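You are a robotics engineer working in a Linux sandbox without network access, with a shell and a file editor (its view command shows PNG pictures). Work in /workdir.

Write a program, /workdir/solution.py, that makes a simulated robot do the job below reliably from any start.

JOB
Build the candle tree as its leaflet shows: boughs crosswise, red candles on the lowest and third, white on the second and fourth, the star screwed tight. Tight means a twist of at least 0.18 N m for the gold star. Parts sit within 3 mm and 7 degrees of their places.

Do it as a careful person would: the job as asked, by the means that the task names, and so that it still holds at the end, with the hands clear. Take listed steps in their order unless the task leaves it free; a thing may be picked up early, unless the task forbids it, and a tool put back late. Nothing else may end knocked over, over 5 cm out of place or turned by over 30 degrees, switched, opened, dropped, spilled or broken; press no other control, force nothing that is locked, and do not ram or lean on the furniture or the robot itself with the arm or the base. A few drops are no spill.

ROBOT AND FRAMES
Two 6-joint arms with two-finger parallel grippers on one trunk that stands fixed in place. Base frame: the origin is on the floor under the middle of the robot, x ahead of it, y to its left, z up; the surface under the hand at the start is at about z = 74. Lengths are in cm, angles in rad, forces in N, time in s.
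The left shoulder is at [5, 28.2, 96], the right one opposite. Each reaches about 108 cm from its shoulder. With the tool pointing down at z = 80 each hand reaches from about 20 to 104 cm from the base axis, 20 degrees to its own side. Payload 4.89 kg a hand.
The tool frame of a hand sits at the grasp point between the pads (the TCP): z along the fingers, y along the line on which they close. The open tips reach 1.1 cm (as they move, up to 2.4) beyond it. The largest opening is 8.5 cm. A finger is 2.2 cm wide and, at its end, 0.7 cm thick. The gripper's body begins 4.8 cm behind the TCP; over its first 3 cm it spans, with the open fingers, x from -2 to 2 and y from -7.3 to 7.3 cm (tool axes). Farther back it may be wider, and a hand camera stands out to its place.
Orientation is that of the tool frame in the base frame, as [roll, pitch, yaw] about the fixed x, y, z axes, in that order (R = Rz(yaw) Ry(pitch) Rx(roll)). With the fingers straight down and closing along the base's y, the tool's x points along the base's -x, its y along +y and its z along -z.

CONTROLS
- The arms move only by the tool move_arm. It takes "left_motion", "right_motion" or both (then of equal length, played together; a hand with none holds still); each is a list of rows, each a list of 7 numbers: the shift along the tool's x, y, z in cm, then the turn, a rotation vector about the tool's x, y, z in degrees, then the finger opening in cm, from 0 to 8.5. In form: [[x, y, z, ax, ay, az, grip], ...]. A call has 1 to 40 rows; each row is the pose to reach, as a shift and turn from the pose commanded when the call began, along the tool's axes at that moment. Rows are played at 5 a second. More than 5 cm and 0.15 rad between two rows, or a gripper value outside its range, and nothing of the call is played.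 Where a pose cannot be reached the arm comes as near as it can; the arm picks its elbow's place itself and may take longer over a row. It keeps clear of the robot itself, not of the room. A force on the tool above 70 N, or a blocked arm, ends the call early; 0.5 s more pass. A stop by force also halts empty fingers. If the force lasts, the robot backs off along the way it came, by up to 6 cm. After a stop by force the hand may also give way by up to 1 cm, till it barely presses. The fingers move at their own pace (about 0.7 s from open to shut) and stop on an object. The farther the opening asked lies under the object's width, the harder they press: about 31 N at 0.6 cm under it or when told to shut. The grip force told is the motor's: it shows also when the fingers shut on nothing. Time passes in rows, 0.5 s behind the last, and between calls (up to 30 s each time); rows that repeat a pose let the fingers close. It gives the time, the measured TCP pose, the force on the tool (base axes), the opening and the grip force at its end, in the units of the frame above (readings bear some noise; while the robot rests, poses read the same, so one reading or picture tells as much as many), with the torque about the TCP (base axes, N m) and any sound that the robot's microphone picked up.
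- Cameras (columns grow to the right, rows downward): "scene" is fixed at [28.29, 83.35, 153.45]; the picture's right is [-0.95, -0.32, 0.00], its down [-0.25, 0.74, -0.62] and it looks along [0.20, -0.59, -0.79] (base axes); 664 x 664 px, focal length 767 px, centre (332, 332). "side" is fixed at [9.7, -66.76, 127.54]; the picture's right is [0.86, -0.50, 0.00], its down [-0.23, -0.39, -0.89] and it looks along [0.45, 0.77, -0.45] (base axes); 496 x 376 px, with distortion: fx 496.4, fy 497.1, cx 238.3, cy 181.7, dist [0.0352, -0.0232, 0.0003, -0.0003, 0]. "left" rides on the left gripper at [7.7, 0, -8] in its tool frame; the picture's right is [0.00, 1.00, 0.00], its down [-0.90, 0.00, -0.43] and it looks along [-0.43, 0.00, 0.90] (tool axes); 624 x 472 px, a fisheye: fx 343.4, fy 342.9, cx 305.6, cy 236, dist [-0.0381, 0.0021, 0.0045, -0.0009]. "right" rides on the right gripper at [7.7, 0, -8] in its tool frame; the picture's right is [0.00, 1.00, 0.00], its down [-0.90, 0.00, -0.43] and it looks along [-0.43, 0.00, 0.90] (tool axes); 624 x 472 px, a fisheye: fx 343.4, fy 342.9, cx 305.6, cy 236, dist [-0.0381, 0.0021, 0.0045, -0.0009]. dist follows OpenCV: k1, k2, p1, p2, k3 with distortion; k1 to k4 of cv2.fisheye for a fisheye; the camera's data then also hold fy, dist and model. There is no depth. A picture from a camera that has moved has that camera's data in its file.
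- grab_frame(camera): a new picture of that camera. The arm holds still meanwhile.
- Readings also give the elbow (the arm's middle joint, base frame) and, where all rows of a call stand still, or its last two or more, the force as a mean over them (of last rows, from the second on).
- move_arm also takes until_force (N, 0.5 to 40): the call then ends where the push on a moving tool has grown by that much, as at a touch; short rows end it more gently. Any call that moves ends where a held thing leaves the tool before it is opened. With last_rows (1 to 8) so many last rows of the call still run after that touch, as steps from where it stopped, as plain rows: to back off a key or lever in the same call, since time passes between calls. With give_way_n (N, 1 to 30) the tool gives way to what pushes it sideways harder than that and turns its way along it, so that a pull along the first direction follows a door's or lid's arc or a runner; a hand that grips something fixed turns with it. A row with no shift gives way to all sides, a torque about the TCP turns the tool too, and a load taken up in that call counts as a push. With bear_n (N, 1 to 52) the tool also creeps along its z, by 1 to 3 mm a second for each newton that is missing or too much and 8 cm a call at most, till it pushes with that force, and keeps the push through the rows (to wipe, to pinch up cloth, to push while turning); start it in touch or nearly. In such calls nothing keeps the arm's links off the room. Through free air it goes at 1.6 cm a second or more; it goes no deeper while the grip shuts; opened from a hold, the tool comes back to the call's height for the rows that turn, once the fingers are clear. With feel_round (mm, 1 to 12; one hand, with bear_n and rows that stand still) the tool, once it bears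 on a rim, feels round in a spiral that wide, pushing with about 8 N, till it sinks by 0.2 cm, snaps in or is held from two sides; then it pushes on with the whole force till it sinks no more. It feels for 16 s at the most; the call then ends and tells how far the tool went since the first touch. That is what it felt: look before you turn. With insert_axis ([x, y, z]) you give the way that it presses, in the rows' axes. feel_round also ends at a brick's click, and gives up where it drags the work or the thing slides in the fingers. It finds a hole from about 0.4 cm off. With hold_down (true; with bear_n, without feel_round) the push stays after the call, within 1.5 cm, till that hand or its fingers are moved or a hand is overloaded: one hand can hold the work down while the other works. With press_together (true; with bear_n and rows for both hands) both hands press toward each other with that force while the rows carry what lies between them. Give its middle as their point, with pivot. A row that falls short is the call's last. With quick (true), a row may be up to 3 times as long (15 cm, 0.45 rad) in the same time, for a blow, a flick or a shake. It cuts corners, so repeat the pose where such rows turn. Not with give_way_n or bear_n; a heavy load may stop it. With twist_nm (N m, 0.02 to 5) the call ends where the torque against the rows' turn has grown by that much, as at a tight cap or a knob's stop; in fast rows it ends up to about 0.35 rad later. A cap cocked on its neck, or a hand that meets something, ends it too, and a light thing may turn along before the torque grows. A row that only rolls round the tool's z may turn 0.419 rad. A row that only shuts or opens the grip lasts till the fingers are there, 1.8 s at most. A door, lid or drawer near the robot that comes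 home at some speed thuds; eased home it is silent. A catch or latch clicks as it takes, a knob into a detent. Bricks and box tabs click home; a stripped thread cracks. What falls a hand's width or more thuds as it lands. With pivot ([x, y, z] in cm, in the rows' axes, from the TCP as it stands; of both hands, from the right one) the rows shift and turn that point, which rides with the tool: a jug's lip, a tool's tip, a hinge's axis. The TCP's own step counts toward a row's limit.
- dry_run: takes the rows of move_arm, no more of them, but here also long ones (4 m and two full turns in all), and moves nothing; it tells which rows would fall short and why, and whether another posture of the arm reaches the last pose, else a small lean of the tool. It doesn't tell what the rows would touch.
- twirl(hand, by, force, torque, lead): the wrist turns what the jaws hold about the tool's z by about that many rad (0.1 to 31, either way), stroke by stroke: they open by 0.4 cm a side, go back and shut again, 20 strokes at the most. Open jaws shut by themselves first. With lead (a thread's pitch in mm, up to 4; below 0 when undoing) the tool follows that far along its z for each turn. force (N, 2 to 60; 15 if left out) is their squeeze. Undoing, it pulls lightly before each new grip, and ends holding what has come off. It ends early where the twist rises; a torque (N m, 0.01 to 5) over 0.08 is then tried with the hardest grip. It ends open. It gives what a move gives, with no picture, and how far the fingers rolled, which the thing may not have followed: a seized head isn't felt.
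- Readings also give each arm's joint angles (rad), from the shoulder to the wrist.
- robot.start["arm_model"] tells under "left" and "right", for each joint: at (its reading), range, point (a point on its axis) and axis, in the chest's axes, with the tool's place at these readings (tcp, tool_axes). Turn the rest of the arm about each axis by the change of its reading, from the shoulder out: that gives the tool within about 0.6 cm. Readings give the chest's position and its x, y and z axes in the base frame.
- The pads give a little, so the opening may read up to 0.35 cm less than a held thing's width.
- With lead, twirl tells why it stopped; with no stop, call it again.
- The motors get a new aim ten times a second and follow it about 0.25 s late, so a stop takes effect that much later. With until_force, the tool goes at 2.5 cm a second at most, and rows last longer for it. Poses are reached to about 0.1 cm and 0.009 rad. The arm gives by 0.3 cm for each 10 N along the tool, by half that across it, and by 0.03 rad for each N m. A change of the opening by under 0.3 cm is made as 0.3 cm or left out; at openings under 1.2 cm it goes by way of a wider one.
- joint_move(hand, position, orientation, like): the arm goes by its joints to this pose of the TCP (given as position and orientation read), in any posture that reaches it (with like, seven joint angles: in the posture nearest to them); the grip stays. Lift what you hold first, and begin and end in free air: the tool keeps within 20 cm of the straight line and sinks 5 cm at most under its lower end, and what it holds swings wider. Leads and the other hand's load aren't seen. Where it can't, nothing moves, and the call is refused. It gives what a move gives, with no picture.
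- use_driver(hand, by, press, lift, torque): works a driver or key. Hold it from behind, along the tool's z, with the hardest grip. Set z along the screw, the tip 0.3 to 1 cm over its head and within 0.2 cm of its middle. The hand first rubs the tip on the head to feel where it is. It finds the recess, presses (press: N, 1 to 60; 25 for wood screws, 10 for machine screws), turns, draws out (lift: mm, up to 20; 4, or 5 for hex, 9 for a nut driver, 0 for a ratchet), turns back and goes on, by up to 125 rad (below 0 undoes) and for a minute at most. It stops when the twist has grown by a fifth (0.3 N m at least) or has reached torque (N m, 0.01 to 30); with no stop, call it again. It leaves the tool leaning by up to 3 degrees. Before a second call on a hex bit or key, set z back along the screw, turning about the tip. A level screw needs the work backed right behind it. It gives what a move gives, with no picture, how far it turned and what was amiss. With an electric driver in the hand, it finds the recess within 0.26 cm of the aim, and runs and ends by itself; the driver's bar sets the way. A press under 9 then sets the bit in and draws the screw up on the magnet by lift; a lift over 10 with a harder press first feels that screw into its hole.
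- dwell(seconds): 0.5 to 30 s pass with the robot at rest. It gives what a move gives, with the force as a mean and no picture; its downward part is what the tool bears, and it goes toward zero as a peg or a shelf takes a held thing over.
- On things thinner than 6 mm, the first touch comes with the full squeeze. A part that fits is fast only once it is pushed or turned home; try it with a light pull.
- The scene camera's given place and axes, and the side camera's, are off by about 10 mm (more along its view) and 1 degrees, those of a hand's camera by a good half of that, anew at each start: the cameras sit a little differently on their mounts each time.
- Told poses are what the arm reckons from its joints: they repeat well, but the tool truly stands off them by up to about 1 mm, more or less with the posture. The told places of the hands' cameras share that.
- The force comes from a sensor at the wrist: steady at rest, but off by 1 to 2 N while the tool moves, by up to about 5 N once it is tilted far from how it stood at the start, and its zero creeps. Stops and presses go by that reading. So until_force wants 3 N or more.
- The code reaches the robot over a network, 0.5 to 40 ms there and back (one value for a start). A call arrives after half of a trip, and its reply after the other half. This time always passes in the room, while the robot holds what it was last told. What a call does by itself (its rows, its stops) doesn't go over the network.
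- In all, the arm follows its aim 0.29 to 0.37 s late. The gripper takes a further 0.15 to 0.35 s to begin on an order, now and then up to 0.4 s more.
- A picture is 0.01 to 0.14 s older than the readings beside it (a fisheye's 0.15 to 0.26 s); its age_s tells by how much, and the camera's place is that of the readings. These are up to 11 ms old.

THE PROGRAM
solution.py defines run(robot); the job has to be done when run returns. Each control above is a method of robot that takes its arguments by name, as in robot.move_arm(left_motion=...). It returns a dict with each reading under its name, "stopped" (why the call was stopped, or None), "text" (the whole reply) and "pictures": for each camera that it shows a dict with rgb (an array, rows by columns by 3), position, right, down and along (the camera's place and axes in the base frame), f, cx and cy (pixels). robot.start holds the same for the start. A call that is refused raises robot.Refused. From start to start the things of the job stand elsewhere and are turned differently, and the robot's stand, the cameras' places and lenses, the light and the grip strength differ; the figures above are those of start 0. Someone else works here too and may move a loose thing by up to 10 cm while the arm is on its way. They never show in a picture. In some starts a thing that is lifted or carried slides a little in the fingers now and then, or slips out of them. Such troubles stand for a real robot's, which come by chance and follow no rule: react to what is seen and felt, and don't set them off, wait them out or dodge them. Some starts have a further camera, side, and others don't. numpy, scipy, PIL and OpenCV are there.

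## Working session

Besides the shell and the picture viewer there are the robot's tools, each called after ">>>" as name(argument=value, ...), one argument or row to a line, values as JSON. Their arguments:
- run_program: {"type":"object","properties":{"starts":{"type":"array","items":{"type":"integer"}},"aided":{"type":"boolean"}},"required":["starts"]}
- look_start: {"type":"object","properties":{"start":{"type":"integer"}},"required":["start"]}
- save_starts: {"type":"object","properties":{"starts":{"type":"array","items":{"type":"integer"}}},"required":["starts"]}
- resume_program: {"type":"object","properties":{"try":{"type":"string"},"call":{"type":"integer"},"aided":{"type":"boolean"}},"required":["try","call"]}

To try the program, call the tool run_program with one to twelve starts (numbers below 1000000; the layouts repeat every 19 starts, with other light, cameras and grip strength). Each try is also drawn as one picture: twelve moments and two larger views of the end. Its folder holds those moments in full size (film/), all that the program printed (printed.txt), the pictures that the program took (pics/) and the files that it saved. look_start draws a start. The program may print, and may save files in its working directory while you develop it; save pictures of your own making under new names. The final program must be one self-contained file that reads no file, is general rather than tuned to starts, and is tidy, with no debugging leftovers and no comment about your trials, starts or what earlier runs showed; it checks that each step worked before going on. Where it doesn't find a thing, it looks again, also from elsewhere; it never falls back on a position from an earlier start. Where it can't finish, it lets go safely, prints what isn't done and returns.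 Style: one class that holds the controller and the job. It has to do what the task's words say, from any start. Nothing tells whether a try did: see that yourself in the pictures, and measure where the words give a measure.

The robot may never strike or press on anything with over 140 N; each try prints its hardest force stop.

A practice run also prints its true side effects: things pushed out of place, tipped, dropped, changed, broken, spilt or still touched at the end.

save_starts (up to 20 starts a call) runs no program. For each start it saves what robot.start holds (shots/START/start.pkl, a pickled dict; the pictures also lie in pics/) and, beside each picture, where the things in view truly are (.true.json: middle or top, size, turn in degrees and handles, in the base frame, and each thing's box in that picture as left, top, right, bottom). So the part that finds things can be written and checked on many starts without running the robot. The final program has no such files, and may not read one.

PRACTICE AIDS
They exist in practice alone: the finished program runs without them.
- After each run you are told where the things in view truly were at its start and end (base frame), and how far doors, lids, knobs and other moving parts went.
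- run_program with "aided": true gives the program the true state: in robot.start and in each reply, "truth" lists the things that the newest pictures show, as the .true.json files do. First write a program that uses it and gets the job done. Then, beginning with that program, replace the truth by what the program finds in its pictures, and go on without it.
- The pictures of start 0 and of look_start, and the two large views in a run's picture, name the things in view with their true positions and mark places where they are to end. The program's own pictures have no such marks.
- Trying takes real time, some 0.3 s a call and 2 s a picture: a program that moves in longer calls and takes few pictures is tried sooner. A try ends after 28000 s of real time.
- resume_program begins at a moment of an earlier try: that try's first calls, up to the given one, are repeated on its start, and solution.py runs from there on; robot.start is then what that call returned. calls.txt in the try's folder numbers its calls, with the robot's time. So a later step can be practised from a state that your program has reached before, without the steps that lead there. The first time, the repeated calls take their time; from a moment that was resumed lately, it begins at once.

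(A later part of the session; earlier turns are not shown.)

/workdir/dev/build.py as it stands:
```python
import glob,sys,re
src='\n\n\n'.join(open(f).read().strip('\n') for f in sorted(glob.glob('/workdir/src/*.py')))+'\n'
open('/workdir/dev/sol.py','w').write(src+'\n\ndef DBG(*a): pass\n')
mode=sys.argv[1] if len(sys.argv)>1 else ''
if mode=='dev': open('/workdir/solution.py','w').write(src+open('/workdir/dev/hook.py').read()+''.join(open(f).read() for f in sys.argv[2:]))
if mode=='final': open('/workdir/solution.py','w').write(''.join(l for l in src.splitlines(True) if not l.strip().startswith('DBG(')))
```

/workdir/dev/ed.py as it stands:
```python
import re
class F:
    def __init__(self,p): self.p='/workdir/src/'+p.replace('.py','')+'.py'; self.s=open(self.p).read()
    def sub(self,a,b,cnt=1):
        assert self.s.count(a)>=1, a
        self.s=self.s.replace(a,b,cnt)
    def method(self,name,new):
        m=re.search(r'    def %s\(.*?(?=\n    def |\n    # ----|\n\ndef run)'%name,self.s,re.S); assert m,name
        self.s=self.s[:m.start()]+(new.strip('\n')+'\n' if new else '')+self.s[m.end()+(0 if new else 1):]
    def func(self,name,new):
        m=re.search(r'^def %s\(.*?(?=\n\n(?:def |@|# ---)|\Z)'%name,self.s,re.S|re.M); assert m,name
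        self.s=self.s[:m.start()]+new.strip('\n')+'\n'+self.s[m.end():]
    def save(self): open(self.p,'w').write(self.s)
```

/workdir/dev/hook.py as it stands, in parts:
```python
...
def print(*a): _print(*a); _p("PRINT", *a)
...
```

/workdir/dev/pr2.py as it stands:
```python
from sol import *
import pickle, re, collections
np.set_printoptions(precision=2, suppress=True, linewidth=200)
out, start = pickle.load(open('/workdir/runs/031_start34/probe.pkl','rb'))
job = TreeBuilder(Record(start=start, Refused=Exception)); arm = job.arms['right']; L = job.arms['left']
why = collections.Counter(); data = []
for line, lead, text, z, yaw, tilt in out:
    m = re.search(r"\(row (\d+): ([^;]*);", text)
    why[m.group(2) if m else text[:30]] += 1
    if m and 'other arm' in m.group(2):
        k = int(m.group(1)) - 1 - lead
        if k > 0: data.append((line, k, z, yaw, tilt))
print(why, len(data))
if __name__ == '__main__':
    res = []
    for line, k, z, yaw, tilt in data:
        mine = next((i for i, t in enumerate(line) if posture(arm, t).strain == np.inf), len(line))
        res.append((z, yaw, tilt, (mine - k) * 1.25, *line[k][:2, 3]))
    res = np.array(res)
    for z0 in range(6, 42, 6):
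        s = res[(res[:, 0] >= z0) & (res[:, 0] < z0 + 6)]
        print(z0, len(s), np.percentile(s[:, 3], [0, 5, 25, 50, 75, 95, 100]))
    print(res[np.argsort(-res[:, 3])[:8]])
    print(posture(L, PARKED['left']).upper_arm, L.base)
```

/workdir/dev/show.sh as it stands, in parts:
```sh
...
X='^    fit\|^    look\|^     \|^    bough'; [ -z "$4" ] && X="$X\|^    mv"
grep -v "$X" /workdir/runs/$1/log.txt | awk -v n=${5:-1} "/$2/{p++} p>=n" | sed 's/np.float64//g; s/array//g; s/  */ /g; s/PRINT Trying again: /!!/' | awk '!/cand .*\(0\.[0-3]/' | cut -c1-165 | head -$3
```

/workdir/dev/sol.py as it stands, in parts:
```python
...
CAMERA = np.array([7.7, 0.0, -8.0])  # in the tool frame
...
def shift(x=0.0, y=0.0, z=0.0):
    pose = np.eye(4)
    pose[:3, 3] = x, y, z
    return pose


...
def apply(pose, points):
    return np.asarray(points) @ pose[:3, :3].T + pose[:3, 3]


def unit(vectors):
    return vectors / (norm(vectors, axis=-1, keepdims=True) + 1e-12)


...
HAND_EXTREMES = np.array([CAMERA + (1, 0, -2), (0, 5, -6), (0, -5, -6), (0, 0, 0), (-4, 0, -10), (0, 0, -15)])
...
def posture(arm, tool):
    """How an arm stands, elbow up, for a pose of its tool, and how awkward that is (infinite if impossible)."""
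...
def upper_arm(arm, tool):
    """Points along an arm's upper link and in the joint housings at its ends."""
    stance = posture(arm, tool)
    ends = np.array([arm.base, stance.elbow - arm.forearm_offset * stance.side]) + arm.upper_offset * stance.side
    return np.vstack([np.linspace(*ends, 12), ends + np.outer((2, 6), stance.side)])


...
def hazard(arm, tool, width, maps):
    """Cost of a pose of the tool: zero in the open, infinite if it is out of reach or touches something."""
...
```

>>> run_program(
  starts=[34,15,29,25],
  aided=true,
)

```text
start 34: the program ran to its end; ended at 1308 s after 748 calls; force stops 0; side effects: none; picture: runs/034_start34/film.png
truly, at the start (base frame, cm): red tree stand middle [34.8, 34.9, 85.5], turned 155.0 degrees; longest green bough middle [41.8, 53.6, 74.6], turned -1.0 degrees; red candle middle [48.1, 12.1, 77.3], turned 54.0 degrees; red candle middle [49.2, 5.8, 77.3], turned 54.0 degrees; wooden bead middle [31.8, -12.3, 75.2], turned -121.0 degrees; long green bough middle [44.1, 67.2, 74.6], turned -4.0 degrees; white candle middle [42.9, 4.8, 77.3], turned 54.0 degrees; white candle middle [43.9, -1.5, 77.3], turned 54.0 degrees; wooden bead middle [44.2, -8.2, 75.2], turned -81.0 degrees; middle green bough middle [46.3, 47.0, 74.6], turned 0.0 degrees; red candle middle [40.3, 1.1, 77.3], turned 54.0 degrees; red candle middle [51.8, 9.5, 77.3], turned 54.0 degrees; wooden bead middle [39.3, -11.9, 75.2], turned 0.0 degrees; short green bough middle [41.9, 59.8, 74.6], turned -1.0 degrees; white candle middle [45.5, 8.5, 77.3], turned 54.0 degrees; white candle middle [46.5, 2.2, 77.3], turned 54.0 degrees
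truly, at the end (base frame, cm): red tree stand middle [34.8, 34.9, 85.5], turned 155.0 degrees; longest green bough middle [34.8, 34.8, 77.8], turned 65.0 degrees; red candle middle [39.6, 45.2, 80.2], turned 26.0 degrees; red candle middle [37.9, 41.5, 87.6], turned 62.0 degrees; wooden bead middle [34.8, 34.8, 87.0], turned 34.0 degrees; long green bough middle [34.8, 34.9, 81.5], turned -25.0 degrees; white candle middle [39.7, 32.5, 91.3], turned 28.0 degrees; white candle middle [26.3, 38.9, 83.9], turned -176.0 degrees; wooden bead middle [34.8, 34.9, 94.4], turned -60.0 degrees; middle green bough middle [34.8, 34.9, 85.2], turned 65.0 degrees; red candle middle [31.6, 28.2, 87.6], turned 64.0 degrees; red candle middle [30.0, 24.5, 80.2], turned -3.0 degrees; wooden bead middle [34.8, 34.8, 90.7], turned 126.0 degrees; short green bough middle [34.8, 34.9, 88.9], turned -26.0 degrees; white candle middle [43.4, 30.9, 83.9], turned 64.0 degrees; white candle middle [30.0, 37.2, 91.3], turned 58.0 degrees
Trying again: something is in the way of the left hand.
The candle tree is built and its star is tight.

start 15: the program ran to its end; ended at 1214 s after 711 calls; force stops 0; side effects: none; picture: runs/034_start15/film.png
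truly, at the start (base frame, cm): red tree stand middle [34.8, 34.9, 85.5], turned 155.0 degrees; longest green bough middle [41.8, 53.6, 74.6], turned -1.0 degrees; red candle middle [48.1, 12.1, 77.3], turned 54.0 degrees; red candle middle [49.2, 5.8, 77.3], turned 54.0 degrees; wooden bead middle [31.8, -12.3, 75.2], turned -121.0 degrees; long green bough middle [44.1, 67.2, 74.6], turned -4.0 degrees; white candle middle [42.9, 4.8, 77.3], turned 54.0 degrees; white candle middle [43.9, -1.5, 77.3], turned 54.0 degrees; wooden bead middle [44.2, -8.2, 75.2], turned -81.0 degrees; middle green bough middle [46.3, 47.0, 74.6], turned 0.0 degrees; red candle middle [40.3, 1.1, 77.3], turned 54.0 degrees; red candle middle [51.8, 9.5, 77.3], turned 54.0 degrees; wooden bead middle [39.3, -11.9, 75.2], turned 0.0 degrees; short green bough middle [41.9, 59.8, 74.6], turned -1.0 degrees; white candle middle [45.5, 8.5, 77.3], turned 54.0 degrees; white candle middle [46.5, 2.2, 77.3], turned 54.0 degrees
truly, at the end (base frame, cm): red tree stand middle [34.8, 34.9, 85.5], turned 155.0 degrees; longest green bough middle [34.7, 34.9, 77.8], turned 65.0 degrees; red candle middle [38.0, 41.6, 87.6], turned 70.0 degrees; red candle middle [39.6, 45.2, 80.2], turned 17.0 degrees; wooden bead middle [34.8, 34.9, 87.0], turned 32.0 degrees; long green bough middle [34.7, 34.9, 81.5], turned -26.0 degrees; white candle middle [39.6, 32.5, 91.3], turned 77.0 degrees; white candle middle [29.9, 37.2, 91.3], turned 56.0 degrees; wooden bead middle [34.8, 34.9, 94.4], turned -6.0 degrees; middle green bough middle [34.8, 34.9, 85.2], turned 64.0 degrees; red candle middle [31.5, 28.3, 87.6], turned 70.0 degrees; red candle middle [29.9, 24.6, 80.2], turned 27.0 degrees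; wooden bead middle [34.7, 34.9, 90.7], turned -119.0 degrees; short green bough middle [34.8, 34.9, 88.9], turned -26.0 degrees; white candle middle [43.2, 30.9, 83.9], turned 107.0 degrees; white candle middle [26.2, 39.0, 83.9], turned 102.0 degrees
The candle tree is built and its star is tight.

start 29: the program ran to its end; ended at 1247 s after 734 calls; force stops 0; side effects: none; picture: runs/034_start29/film.png
truly, at the start (base frame, cm): red tree stand middle [38.8, 27.1, 85.5], turned 178.0 degrees; longest green bough middle [57.3, 54.7, 74.6], turned -4.0 degrees; red candle middle [51.6, 2.9, 77.3], turned 73.0 degrees; red candle middle [54.6, -2.7, 77.3], turned 73.0 degrees; wooden bead middle [49.8, 23.3, 75.2], turned -102.0 degrees; long green bough middle [42.6, 67.3, 74.6], turned 2.0 degrees; white candle middle [49.0, -5.7, 77.3], turned 73.0 degrees; white candle middle [52.0, -11.3, 77.3], turned 73.0 degrees; wooden bead middle [39.7, 15.1, 75.2], turned 147.0 degrees; middle green bough middle [38.7, 41.7, 74.6], turned 24.0 degrees; red candle middle [47.7, -10.0, 77.3], turned 73.0 degrees; red candle middle [55.9, 1.6, 77.3], turned 73.0 degrees; wooden bead middle [61.2, -17.6, 75.2], turned 5.0 degrees; short green bough middle [48.1, 62.2, 74.6], turned -1.0 degrees; white candle middle [50.3, -1.4, 77.3], turned 73.0 degrees; white candle middle [53.3, -7.0, 77.3], turned 73.0 degrees
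truly, at the end (base frame, cm): red tree stand middle [45.0, 31.9, 85.5], turned 180.0 degrees; longest green bough middle [44.9, 31.9, 77.8], turned -91.0 degrees; red candle middle [45.0, 43.2, 80.2], turned 43.0 degrees; red candle middle [45.0, 39.2, 87.6], turned 90.0 degrees; wooden bead middle [45.0, 31.9, 90.7], turned -7.0 degrees; long green bough middle [45.0, 31.9, 81.5], turned -1.0 degrees; white candle middle [39.6, 31.8, 91.3], turned 116.0 degrees; white candle middle [35.6, 32.0, 83.9], turned 88.0 degrees; wooden bead middle [44.9, 31.9, 79.6], turned -18.0 degrees; middle green bough middle [45.0, 31.8, 85.2], turned 90.0 degrees; red candle middle [44.8, 20.4, 80.2], turned 44.0 degrees; red candle middle [45.0, 24.4, 87.6], turned 28.0 degrees; wooden bead middle [45.0, 31.9, 94.4], turned 38.0 degrees; short green bough middle [45.0, 31.8, 88.9], turned 180.0 degrees; white candle middle [54.4, 31.7, 83.9], turned 135.0 degrees; white candle middle [50.4, 31.8, 91.3], turned 95.0 degrees
Trying again: the stand is not where it was.
Trying again: the right hand was stopped on its way.
Trying again: there is no free way for the right hand.
Trying again: there is no free way for the right hand.
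Trying again: there is no free way for the right hand.
Trying again: there is no free way for the right hand.
Trying again: there is no free way for the right hand.
Trying again: there is no free way for the right hand.
Trying again: there is no free way for the right hand.
Trying again: there is no free way for the right hand.
The job is not done: there is no free way for the right hand. Not on the tree: -

start 25: the program ran to its end; ended at 1308 s after 741 calls; force stops 0; side effects: none; picture: runs/034_start25/film.png
truly, at the start (base frame, cm): red tree stand middle [42.1, 16.9, 85.5], turned 85.0 degrees; longest green bough middle [38.0, 48.8, 74.6], turned -3.0 degrees; red candle middle [47.8, 1.9, 77.3], turned 93.0 degrees; red candle middle [52.5, -2.4, 77.3], turned 93.0 degrees; wooden bead middle [32.1, 30.1, 75.2], turned 103.0 degrees; long green bough middle [35.2, 61.6, 74.6], turned 0.0 degrees; white candle middle [48.3, -7.1, 77.3], turned 93.0 degrees; white candle middle [53.0, -11.4, 77.3], turned 93.0 degrees; wooden bead middle [31.0, -3.9, 75.2], turned 135.0 degrees; middle green bough middle [46.1, 40.3, 74.6], turned 4.0 degrees; red candle middle [48.5, -11.6, 77.3], turned 93.0 degrees; red candle middle [52.3, 2.1, 77.3], turned 93.0 degrees; wooden bead middle [37.2, -16.5, 75.2], turned -39.0 degrees; short green bough middle [41.8, 55.7, 74.6], turned -10.0 degrees; white candle middle [48.0, -2.6, 77.3], turned 93.0 degrees; white candle middle [52.7, -6.9, 77.3], turned 93.0 degrees
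truly, at the end (base frame, cm): red tree stand middle [42.1, 16.9, 85.5], turned 85.0 degrees; longest green bough middle [42.1, 16.9, 77.8], turned 175.0 degrees; red candle middle [30.8, 17.9, 80.2], turned 180.0 degrees; red candle middle [49.5, 16.1, 87.6], turned 76.0 degrees; wooden bead middle [42.1, 16.9, 83.3], turned -51.0 degrees; long green bough middle [42.1, 16.8, 81.5], turned -96.0 degrees; white candle middle [41.6, 11.4, 91.3], turned 150.0 degrees; white candle middle [43.1, 26.2, 83.9], turned 175.0 degrees; wooden bead middle [42.1, 16.8, 87.0], turned 174.0 degrees; middle green bough middle [42.1, 16.8, 85.2], turned -5.0 degrees; red candle middle [34.8, 17.5, 87.6], turned 45.0 degrees; red candle middle [53.5, 15.9, 80.2], turned -139.0 degrees; wooden bead middle [42.1, 16.9, 94.4], turned 46.0 degrees; short green bough middle [42.1, 16.9, 88.9], turned -96.0 degrees; white candle middle [41.1, 7.5, 83.9], turned 175.0 degrees; white candle middle [42.7, 22.2, 91.3], turned 148.0 degrees
The candle tree is built and its star is tight.
```

```bash
cd /workdir && python dev/build.py final; grep -n "PRINT\|^aside\|^post\|ADDED star\|^site" runs/034_start29/log.txt | cut -c1-130 | head -12; n=$(grep -n "stand is not" runs/034_start29/log.txt | head -1 | cut -d: -f1); grep -v '^     \|^    cand' runs/034_start29/log.txt | grep -B22 "stand is not" | grep -v "look" | sed 's/  */ /g' | cut -c1-150 | head -8; echo ...; grep -v '^     \|^    cand\|^    fit' runs/034_start29/log.txt | grep -B9 "was stopped" | sed 's/  */ /g; s/array//g' | cut -c1-190; echo; grep -v '^     \|^    cand\|^    fit\|look' runs/034_start34/log.txt | grep -B18 "in the way" | sed 's/  */ /g; s/array//g' | cut -c1-170 | head -10
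```

```text
166:PRINT Trying again: the stand is not where it was.
190:post [42.55 31.94] -92.76 (array([0.05, 0.04, 0.05]), -0.8)
193:site [inf, inf]
197:aside 10 cm bough [56.  13.   0.6] 1.15
222:site [inf, inf]
226:aside stand [45.05 31.94  0.  ] 0.43
268:post [44.98 31.93] 179.40 (array([-0.02,  0.03,  0.05]), -0.6)
271:site [-2.586742976498143, -3.271200578417302]
273:aside 18 cm bough [65.  64.   0.6] 1.27
299:site [-3.271200578417302, -2.5867429764981456]
302:aside bead [41.    7.    1.25] 0.68
327:site [-3.271200578417302, -2.5867429764981456]
cal right [ 0.65 0.12 -0.69 0.2 0.12 -0.3 ] 0.01
stock [] cpu 39
 mv r t127 [ 37. -51. 38.] e [ 0. -0.02 0.09 -0.15 -0. 0.03] F [0.3, 0.7, 0.0] w 0.00 
 mv l t130 [46.46 27.1 30.1 ] e [-0.01 -0.09 -0.08 0.21 -0.11 0.03] F [0.6, 0.0, -0.2] w 0.00 
 fit 0 stand [23] [-0.3 0.12 0. -0. -0. 0. ] 0.10 0.00
 tree [-0.29 0.14] 0.10 true None
 mv l t133 [47.33 27.1 32.26] e [-0. 0.02 -0.04 0.07 -0.22 0.09] F [0.6, -0.6, 0.0] w 0.00 
 mv l t135 [55.6 27.1 31.5] e [-0.02 0.02 0.05 0.17 -0.02 0.08] F [0.2, -0.6, 1.4] w 0.00 
...
 mv r t1102 [44.28 31.84 22.04] e [-0.05 0.04 -0.05 0.07 -0.06 0. ] F [1.2, 0.5, -1.5] w 4.16 
 mv r t1104 [44.28 31.84 26.04] e [-0.07 0.06 -0.05 0.07 -0.06 0. ] F [1.2, 0.6, -1.9] w 4.16 
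 look 141
sits bead [ 0. 0.07 -0.09 -0.47 -0.11 -0.05] 0.95 1.00
ADDED bead (([-0.08, -0.02, 0.05]), 38.0, 0) stand (([ 0.02, -0.02, 0.05]), 180.0, 0) t 1105 cpu 99
plan star 0 None
 mv r t1106 [44.3 31.86 33.1 ] e [-0.08 -0.04 0.03 0.05 -0.04 0. ] F [1.2, 0.7, -1.3] w 4.16 
 mv r t1111 [25.41 20.65 12.99] e [ 0.07 -2.06 -20.12 0.87 0.26 6.2 ] F [0.3, 0.7, -1.3] w 4.16 
 mv r t1112 [28.39 22.42 33.1 ] e [ 0.96 1.97 -0.24 -1.95 -0.58 -12.06] F [0.4, 0.7, -1.0] w 4.16 
PRINT Trying again: the right hand was stopped on its way.

plan 26 cm bough 16 ('left', 1.43, [([ 44.54, 53.58, 2.9 , 46.39, -0.32, 173.12]), ([ 35.97, 37.27, 6.1 , -29.91, -19.18, -111.64])])
aside 18 cm bough [62. 52. 0.6] -0.02
 mv l t145 [42.01 33.89 28.1 ] e [ 0.01 0.04 0.02 -0.11 0. -0.22] F [-0.4, 0.8, -0.6] w 0.00 
 mv l t147 [52.41 47.05 12.9 ] e [-0.01 -0.01 0.05 0.01 0.21 0.18] F [-1.4, -0.2, 0.7] w 4.59 
locate 18 cm bough 0.98 0.99 0.98
 mv l t150 [46.45 47.07 12.9 ] e [-0.03 -0.07 0.07 -0. -0.08 0.2 ] F [-1.7, -0.4, 0.5] w 4.59 
 mv l t153 [46.45 47.07 6.9 ] e [ 0. -0.05 -0.03 0.22 0.1 -0.27] F [-2.0, 0.2, 0.7] w 4.59 
locate 18 cm bough 0.51 0.56 0.36
 mv l t156 [46.45 47.07 2.9 ] e [ 0.34 -0.07 -0.73 0.2 0.1 -0.38] F [-2.0, -0.4, 2.3] w 4.59 stopped in row 9 (left hand): the force 
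 mv l t159 [46.47 47.05 9.9 ] e [ 0.02 -0.03 -0.06 0.17 0.07 -0.12] F [-1.9, -0.1, 0.5] w 4.59 
```

```bash
cd /workdir && grep -v '^     \|^    cand\|^    fit\|look' runs/034_start29/log.txt | grep -A200 "was stopped" | grep -v "^    mv" | sed 's/  */ /g; s/array//g' | cut -c1-150 | head -22; grep -v '^     \|^    cand\|^    fit\|look' runs/034_start29/log.txt | tail -16 | sed 's/  */ /g; s/array//g' | cut -c1-120 | uniq
```

```text
PRINT Trying again: the right hand was stopped on its way.
plan star 0 None
locate star 0.69 0.62 0.68
locate star 0.78 0.87 0.91
closed star None [ 0.6 -0.4 0.1] 21.00
held [ 0. -0. 0. 0.01 -0.15 -0. ] 1.00 true None
pass [ 0.08 -0.03 0.01 0.32 -0.2 -0.54] 0.91
pass [-0.02 -0.02 0.01 -0.02 -0.25 -0.38] 0.85
closed star None [ 0.8 1.5 -1.1] 21.00
 tree [-0.06 -0.07] 0.82 true [-0.04 -0.09]
held [-0.06 0.03 -0.02 0.34 0.05 0. ] 0.91 true None
 tree [ 0.01 -0. ] 0.82 true [-0.03 -0.09]
star down True [0. 0. 0.] 22.13 [ 2.2 1.3 -0.2]
ADDED star None stand (([-0.13, -0.09, 0.05]), 180.0, 0) t 1237 cpu 101
PRINT Trying again: there is no free way for the right hand.
PRINT Trying again: there is no free way for the right hand.
PRINT Trying again: there is no free way for the right hand.
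PRINT Trying again: there is no free way for the right hand.
PRINT Trying again: there is no free way for the right hand.
PRINT Trying again: there is no free way for the right hand.
PRINT Trying again: there is no free way for the right hand.
PRINT Trying again: there is no free way for the right hand.
 mv r t1230 [44.92 31.77 28.98] e [-0.01 0.06 0.01 -0.15 -0.06 -0.08] F [0.1, 0.8, -0.8] w 1.00 
 mv r t1234 [44.92 31.77 26.98] e [-0.02 -0.03 -0.63 -0.15 -0.06 -0.08] F [2.2, 1.3, -0.2] w 1.00 stopped in row 15 (rig
star down True [0. 0. 0.] 22.13 [ 2.2 1.3 -0.2]
 mv r t1235 [44.93 31.78 27.57] e [ 0.06 0.06 -0.04 -0.11 -0.04 -0.06] F [0.2, 1.0, -0.9] w 2.24 
 mv r t1237 [44.93 31.78 31.57] e [ 0.04 0.08 -0.09 -0.11 -0.04 -0.06] F [-0.3, 0.9, -1.5] w 2.24 
ADDED star None stand (([-0.13, -0.09, 0.05]), 180.0, 0) t 1237 cpu 101
PRINT Trying again: there is no free way for the right hand.
PRINT The job is not done: there is no free way for the right hand. Not on the tree: -
 mv r t1248 [ 37. -51. 38.] e [ 0.11 -0.04 0.14 -0.09 -0. 0.21] F [0.2, 0.8, -0.3] w 2.24 
```

```bash
cd /workdir && awk '$2>1104 && $2<1114' runs/034_start29/calls.txt; cat > solution.py <<'EOF'
def run(robot):
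    print("\n".join(l for l in robot.start["text"].split("\n") if "ft_" not in l and "chest" not in l and "width" not in l and "finger" not in l))
EOF
```

```text
691 1104.9 s dwell
692 1104.9 s grab_frame
693 1105.0 s dry_run
694 1106.4 s move_arm
695 1110.8 s move_arm
696 1111.8 s move_arm
```

>>> resume_program(
  try="034_start29",
  call=695,
)

```text
start 29: the program ran to its end; ended at 1111 s after 0 calls; force stops 0; side effects: none; picture: runs/035_start29/film.png
truly, at the start (base frame, cm): red tree stand middle [38.8, 27.1, 85.5], turned 178.0 degrees; longest green bough middle [57.3, 54.7, 74.6], turned -4.0 degrees; red candle middle [51.6, 2.9, 77.3], turned 73.0 degrees; red candle middle [54.6, -2.7, 77.3], turned 73.0 degrees; wooden bead middle [49.8, 23.3, 75.2], turned -102.0 degrees; long green bough middle [42.6, 67.3, 74.6], turned 2.0 degrees; white candle middle [49.0, -5.7, 77.3], turned 73.0 degrees; white candle middle [52.0, -11.3, 77.3], turned 73.0 degrees; wooden bead middle [39.7, 15.1, 75.2], turned 147.0 degrees; middle green bough middle [38.7, 41.7, 74.6], turned 24.0 degrees; red candle middle [47.7, -10.0, 77.3], turned 73.0 degrees; red candle middle [55.9, 1.6, 77.3], turned 73.0 degrees; wooden bead middle [61.2, -17.6, 75.2], turned 5.0 degrees; short green bough middle [48.1, 62.2, 74.6], turned -1.0 degrees; white candle middle [50.3, -1.4, 77.3], turned 73.0 degrees; white candle middle [53.3, -7.0, 77.3], turned 73.0 degrees
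truly, at the end (base frame, cm): red tree stand middle [44.9, 31.9, 85.5], turned 180.0 degrees; longest green bough middle [44.9, 31.9, 77.8], turned -91.0 degrees; red candle middle [45.0, 43.3, 80.2], turned 43.0 degrees; red candle middle [45.0, 39.3, 87.6], turned 90.0 degrees; wooden bead middle [45.0, 31.9, 90.7], turned -7.0 degrees; long green bough middle [45.0, 31.9, 81.5], turned -1.0 degrees; white candle middle [39.6, 31.9, 91.3], turned 116.0 degrees; white candle middle [35.6, 32.0, 83.9], turned 88.0 degrees; wooden bead middle [44.9, 31.9, 79.6], turned -18.0 degrees; middle green bough middle [45.0, 31.8, 85.2], turned 90.0 degrees; red candle middle [44.8, 20.4, 80.2], turned 44.0 degrees; red candle middle [45.0, 24.4, 87.6], turned 28.0 degrees; wooden bead middle [45.0, 31.9, 94.4], turned 38.0 degrees; short green bough middle [45.0, 31.8, 88.9], turned 180.0 degrees; white candle middle [54.4, 31.7, 83.9], turned 135.0 degrees; white candle middle [50.4, 31.8, 91.3], turned 94.0 degrees
clock: 1110.8
right_position: [26.52, 21.21, 107.18]
right_orientation: [-3.086, -0.005, -1.241]
right_joint angles: [1.07, 0.374, 0.0, 1.316, 1.726, 1.611, -0.833]
right_elbow: [12.81, -28.1, 135.6]
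right hand out of reach, approached as far as the arm can: row 19 (row 19: the arm would meet the other arm; short by 1.2 cm and 0.122 rad)
right joints allow a turn about the tool's z of: [2.094, 0.0]
```

```bash
cd /workdir && python dev/build.py final && cd dev && cat > pr4.py <<'EOF'
from pr2 import *
tool = shift(26.52, 21.21, 33.18); tool[:3, :3] = Rotation.from_euler('xyz', [-3.086, -0.005, -1.241]).as_matrix()
s = posture(arm, tool); print(s.strain, s.elbow)
d = cdist(s.links, arm.neighbour); print(d.min(), np.unravel_index(d.argmin(), d.shape)); print(s.links[:4])
d = cdist(apply(tool, HAND_EXTREMES), arm.neighbour); print(d.min(1), arm.neighbour[-3:])
# fit capsule model: own segments x other's segments, radii free
def segs(a, t):
    s = posture(a, t); J = s.links[:4]; axis = t[:3, 2]; link = unit(J[1] - J[2])
    P = dict(tip=[t[:3, 3], t[:3, 3] - 5 * axis], body=[t[:3, 3] - 7 * axis, J[0]], w3=[J[0], J[1] - 3 * axis], w2=[J[1], J[2] - 3 * link], w1=[J[2], J[3]], fore=[J[3], s.elbow],
             cam=apply(t, [CAMERA + (0, 0, -1), CAMERA + (1, 0, -2)]), fing=apply(t, [(0, 5, -6), (0, -5, -6)]), back=apply(t, [(-4, 0, -9), (-4, 0, -11)]))
    return {k: np.linspace(*v, 10) for k, v in P.items()}
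nb = arm.neighbour; side = unit(nb[12] - nb[0])
O = dict(sh=np.linspace(nb[0] - 4 * side, nb[0] + 3 * side, 8), up=np.linspace(nb[0], nb[11], 40), el=np.linspace(nb[11] - 10 * side, nb[11] + 3 * side, 10))
def feats(t):
    S = segs(arm, t); return np.array([[cdist(a, b).min() for b in O.values()] for a in S.values()])
F = np.array([(feats(l[k]) + feats(l[k - 1])) / 2 for l, k, *_ in data])
def res(x): return (F - x[:9, None] - x[9:]).min((1, 2))
best = None
for seed in range(8):
    x0 = np.r_[np.full(9, 5.), 6, 6, 6] + np.random.default_rng(seed).normal(0, 0.7, 12)
    r = least_squares(lambda x: np.r_[res(x), 0.05 * (x - x0)], x0)
    if best is None or r.cost < best.cost: best = r
print(dict(zip(list(segs(arm, tool)) + list(O), best.x.round(1)))); print(np.percentile(res(best.x), [0, 5, 25, 50, 75, 95, 100]))
print((feats(tool) - best.x[:9, None] - best.x[9:]).T)
EOF
python pr4.py | sed 's/np.float64//g'
```

```text
Counter({'the arm would meet the other arm': 641, 'joint 6 at its end (1 is at the shoulder)': 29, 'joint 3 at its end (1 is at the shoulder)': 19, 'every row is in reach': 6, "the arm would meet the robot's body": 5}) 641
0.6325685903361264 [ 12.83 -28.11  61.6 ]
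14.712483353062767 (np.int64(9), np.int64(10))
[[25.48 20.96 52.35]
 [25.21 20.89 57.34]
 [20.4  12.12 56.96]
 [31.54  6.02 56.96]]
[21.8  12.23 18.25 14.99 12.1  14.72] [[ 9.17 22.42 62.05]
 [15.69 35.25 22.01]
 [ 4.25 25.85 62.05]]
{'tip': (3.4), 'body': (5.5), 'w3': (4.5), 'w2': (4.5), 'w1': (4.5), 'fore': (5.1), 'cam': (2.3), 'fing': (3.4), 'back': (3.3), 'sh': (3.7), 'up': (5.8), 'el': (1.5)}
[-3.28 -1.92 -0.86 -0.03  0.83  2.03  3.74]
[[ 9.47 12.64 24.39 29.08 31.93 36.05 22.22 13.72 14.72]
 [ 5.61  3.4   4.58  4.31  5.24 16.98 12.93  3.07  2.85]
 [21.04  6.41  2.9   0.98  1.51 11.92 18.61 18.83 16.21]]
```

```bash
cd /workdir && cat > dev/e.py <<'EOF'
from ed import F
f = F('5_plan')
f.func('upper_arm', '''def upper_arm(arm, tool):
    """Points along an arm's upper link and in the joint housings at its ends."""
    stance = posture(arm, tool)
    offset = arm.upper_offset * stance.side
    ends = np.array([arm.base, stance.elbow - arm.forearm_offset * stance.side]) + offset
    return np.vstack([np.linspace(*ends, 12), ends + np.outer((2, 6), unit(offset))])
''')
f.save()
EOF
cd dev && python e.py && python build.py final && python pr4.py | sed 's/np.float64//g' && python pr2.py | head -7
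```

```text
Counter({'the arm would meet the other arm': 641, 'joint 6 at its end (1 is at the shoulder)': 29, 'joint 3 at its end (1 is at the shoulder)': 19, 'every row is in reach': 6, "the arm would meet the robot's body": 5}) 641
inf [ 12.83 -28.11  61.6 ]
10.15808559025245 (np.int64(13), np.int64(13))
[[25.48 20.96 52.35]
 [25.21 20.89 57.34]
 [20.4  12.12 56.96]
 [31.54  6.02 56.96]]
[21.8  12.23 18.25 14.99 12.1  14.72] [[ 9.17 22.42 62.05]
 [18.97 32.96 22.01]
 [14.09 18.99 62.05]]
{'tip': (4.3), 'body': (3.2), 'w3': (5.4), 'w2': (5.0), 'w1': (5.4), 'fore': (4.8), 'cam': (3.0), 'fing': (3.6), 'back': (3.0), 'sh': (4.9), 'up': (4.0), 'el': (7.1)}
[-2.27 -1.53 -0.76 -0.1   0.68  1.74  2.86]
[[ 8.   14.17 22.57 27.64 30.1  35.57 20.92 12.76 14.09]
 [ 6.51  7.47  5.49  5.65  6.17 19.01 14.08  4.7   4.92]
 [16.59  6.55  0.95  0.7   0.74 13.26 16.57 14.48 12.32]]
Counter({'the arm would meet the other arm': 641, 'joint 6 at its end (1 is at the shoulder)': 29, 'joint 3 at its end (1 is at the shoulder)': 19, 'every row is in reach': 6, "the arm would meet the robot's body": 5}) 641
6 120 [-6.25 -3.75 -3.75 -2.5  -2.5  -1.25  0.  ]
12 109 [-15.    -3.75  -3.75  -2.5   -2.5   -1.25   0.  ]
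18 121 [-7.5  -5.   -2.5  -2.5  -1.25 -1.25  0.  ]
24 97 [-7.5  -5.   -3.75 -2.5  -1.25  0.    1.25]
30 109 [-8.75 -5.75 -5.   -3.75 -1.25  0.    2.5 ]
36 85 [-10.    -6.25  -5.    -5.    -3.75  -2.5   -1.25]Traceback (most recent call last):
  File "/workdir/dev/pr2.py", line 24, in <module>
    print(posture(L, PARKED['left']).upper_arm, L.base)
          ^^^^^^^^^^^^^^^^^^^^^^^^^^^^^^^^^^^^
AttributeError: 'types.SimpleNamespace' object has no attribute 'upper_arm'
```

```bash
cd /workdir && cat runs/01[5-9]*/log.txt runs/02*/log.txt runs/03*/log.txt | grep "^locate" | python -c "
import sys, collections, numpy as np
D = collections.defaultdict(list)
for l in sys.stdin:
    w = l.split()
    try: D[w[-4] if w[-4] != 'candle' else w[-5]].append([float(x) for x in w[-3:]])
    except ValueError: pass
for k, v in D.items():
    v = np.array(v); print(k, len(v), np.sort(v[v[:, 2] > 0.2, 2])[:16])
"
```

```text
bough 556 [0.36 0.64 0.67 0.7  0.72 0.73 0.75 0.77 0.77 0.77 0.81 0.81 0.83 0.83
 0.83 0.83]
bead 403 [0.27 0.37 0.42 0.48 0.48 0.51 0.52 0.53 0.54 0.54 0.56 0.56 0.56 0.57
 0.57 0.59]
red 316 [0.69 0.69 0.69 0.7  0.71 0.71 0.71 0.71 0.71 0.71 0.72 0.72 0.73 0.73
 0.73 0.73]
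white 339 [0.29 0.31 0.37 0.51 0.51 0.53 0.54 0.54 0.54 0.55 0.55 0.56 0.58 0.58
 0.58 0.58]
star 66 [0.54 0.55 0.57 0.62 0.62 0.62 0.63 0.68 0.68 0.71 0.74 0.75 0.75 0.76
 0.77 0.77]
stand 10 [0.72 0.76 0.8  0.81 0.82 0.84 0.87 0.88 0.91 0.94]
```

```bash
cd /workdir && cat > dev/e.py <<'EOF'
from ed import F
f = F('6_job')
f.sub('''        raise RuntimeError(f"there is no free way for the {hand} hand")''', '''        self.balks[hand] += 1
        raise RuntimeError(f"there is no free way for the {hand} hand")''')
f.sub('''            worst = max(hazard(self.arms[hand], tool(yaw + angle), 8, maps) for angle in range(-15, 196, 15))
''', '''            worst = max(hazard(self.arms[hand], shift(z=rise) @ tool(yaw + angle), 8, maps)
                        for angle in range(-15, 196, 15) for rise in (0, 6))
''')
f.save()
EOF
cd dev && python e.py && python build.py dev && (OMP_NUM_THREADS=1 timeout 570 python reg.py $(cat ALL) > t1.txt 2>&1 & sleep 3; OMP_NUM_THREADS=1 timeout 560 python sim.py "[0]" $(cat ALL) > t2.txt 2>&1; wait); cut -c1-130 t1.txt | tail -20; cut -c1-150 t2.txt | tail -20
```

```text
012_start1 23 missing [] err 16 0.12
011_start0 23 missing [] err 16 0.18
015_start3 23 missing [] err 16 0.12
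015_start2 23 missing [] err 16 0.15
017_start4 23 missing [] err 16 0.15
016_start5 23 missing [] err 16 0.21
019_start6 23 missing [] err 16 0.24
019_start7 23 missing [] err 16 0.16
019_start8 23 missing [] err 16 0.19
016_start9 23 missing [] err 16 0.14
019_start10 23 missing [] err 16 0.2
017_start11 23 missing [] err 16 0.14
019_start12 23 missing [] err 16 0.17
019_start13 23 missing [] err 16 0.29
023_start33 23 missing [] err 0 0
017_start15 23 missing [] err 16 0.16
017_start16 23 missing [] err 16 0.18
023_start17 23 missing [] err 0 0
023_start37 23 missing [] err 0 0
011_start0 s0  n=19 rows 2707 cpu 39: aside star [ 53. -20.]
012_start1 s0  n=19 rows 3034 cpu 38: aside bead [38. -8.]; aside star [74. -8.]
015_start2 s0  n=19 rows 2915 cpu 33: aside 14 cm bough [65. 46.]; aside bead [38. -2.]; OUT left 18 cm bough [48. 39.  6.] ['take_hold', 'descend']; 
015_start3 s0  n=19 rows 2740 cpu 26: aside 18 cm bough [41. 34.]
017_start4 s0  n=19 rows 2833 cpu 39: aside 18 cm bough [50. 46.]; aside stand [54.81 20.35]
016_start5 s0  n=19 rows 2909 cpu 33: aside 10 cm bough [59. 49.]
019_start6 s0  n=19 rows 2977 cpu 37: aside 10 cm bough [29. 40.]; aside 18 cm bough [56. 49.]
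019_start7 s0  n=19 rows 2956 cpu 38: aside bead [32. -5.]; aside 14 cm bough [35. 49.]
019_start8 s0  n=19 rows 2917 cpu 27: aside 18 cm bough [65. 52.]
016_start9 s0  n=19 rows 2592 cpu 26: 
019_start10 s0  n=19 rows 3157 cpu 33: aside 26 cm bough [ 71. -11.]; aside bead [56. 16.]; aside 18 cm bough [44. 52.]; aside 18 cm bough [56. 52.]
017_start11 s0  n=19 rows 2783 cpu 40: aside stand [61.56 13.39]
019_start12 s0  n=19 rows 2890 cpu 33: aside 14 cm bough [77. 43.]; aside 14 cm bough [65. 43.]
019_start13 s0  n=19 rows 2710 cpu 33: 
023_start33 s0  n=19 rows 2799 cpu 31: aside 10 cm bough [41. 46.]
017_start15 s0  n=19 rows 3018 cpu 22: aside 18 cm bough [56. 55.]
017_start16 s0  n=19 rows 3000 cpu 30: aside 18 cm bough [77. 40.]; aside bead [ 44. -11.]; aside 14 cm bough [35. -8.]
```

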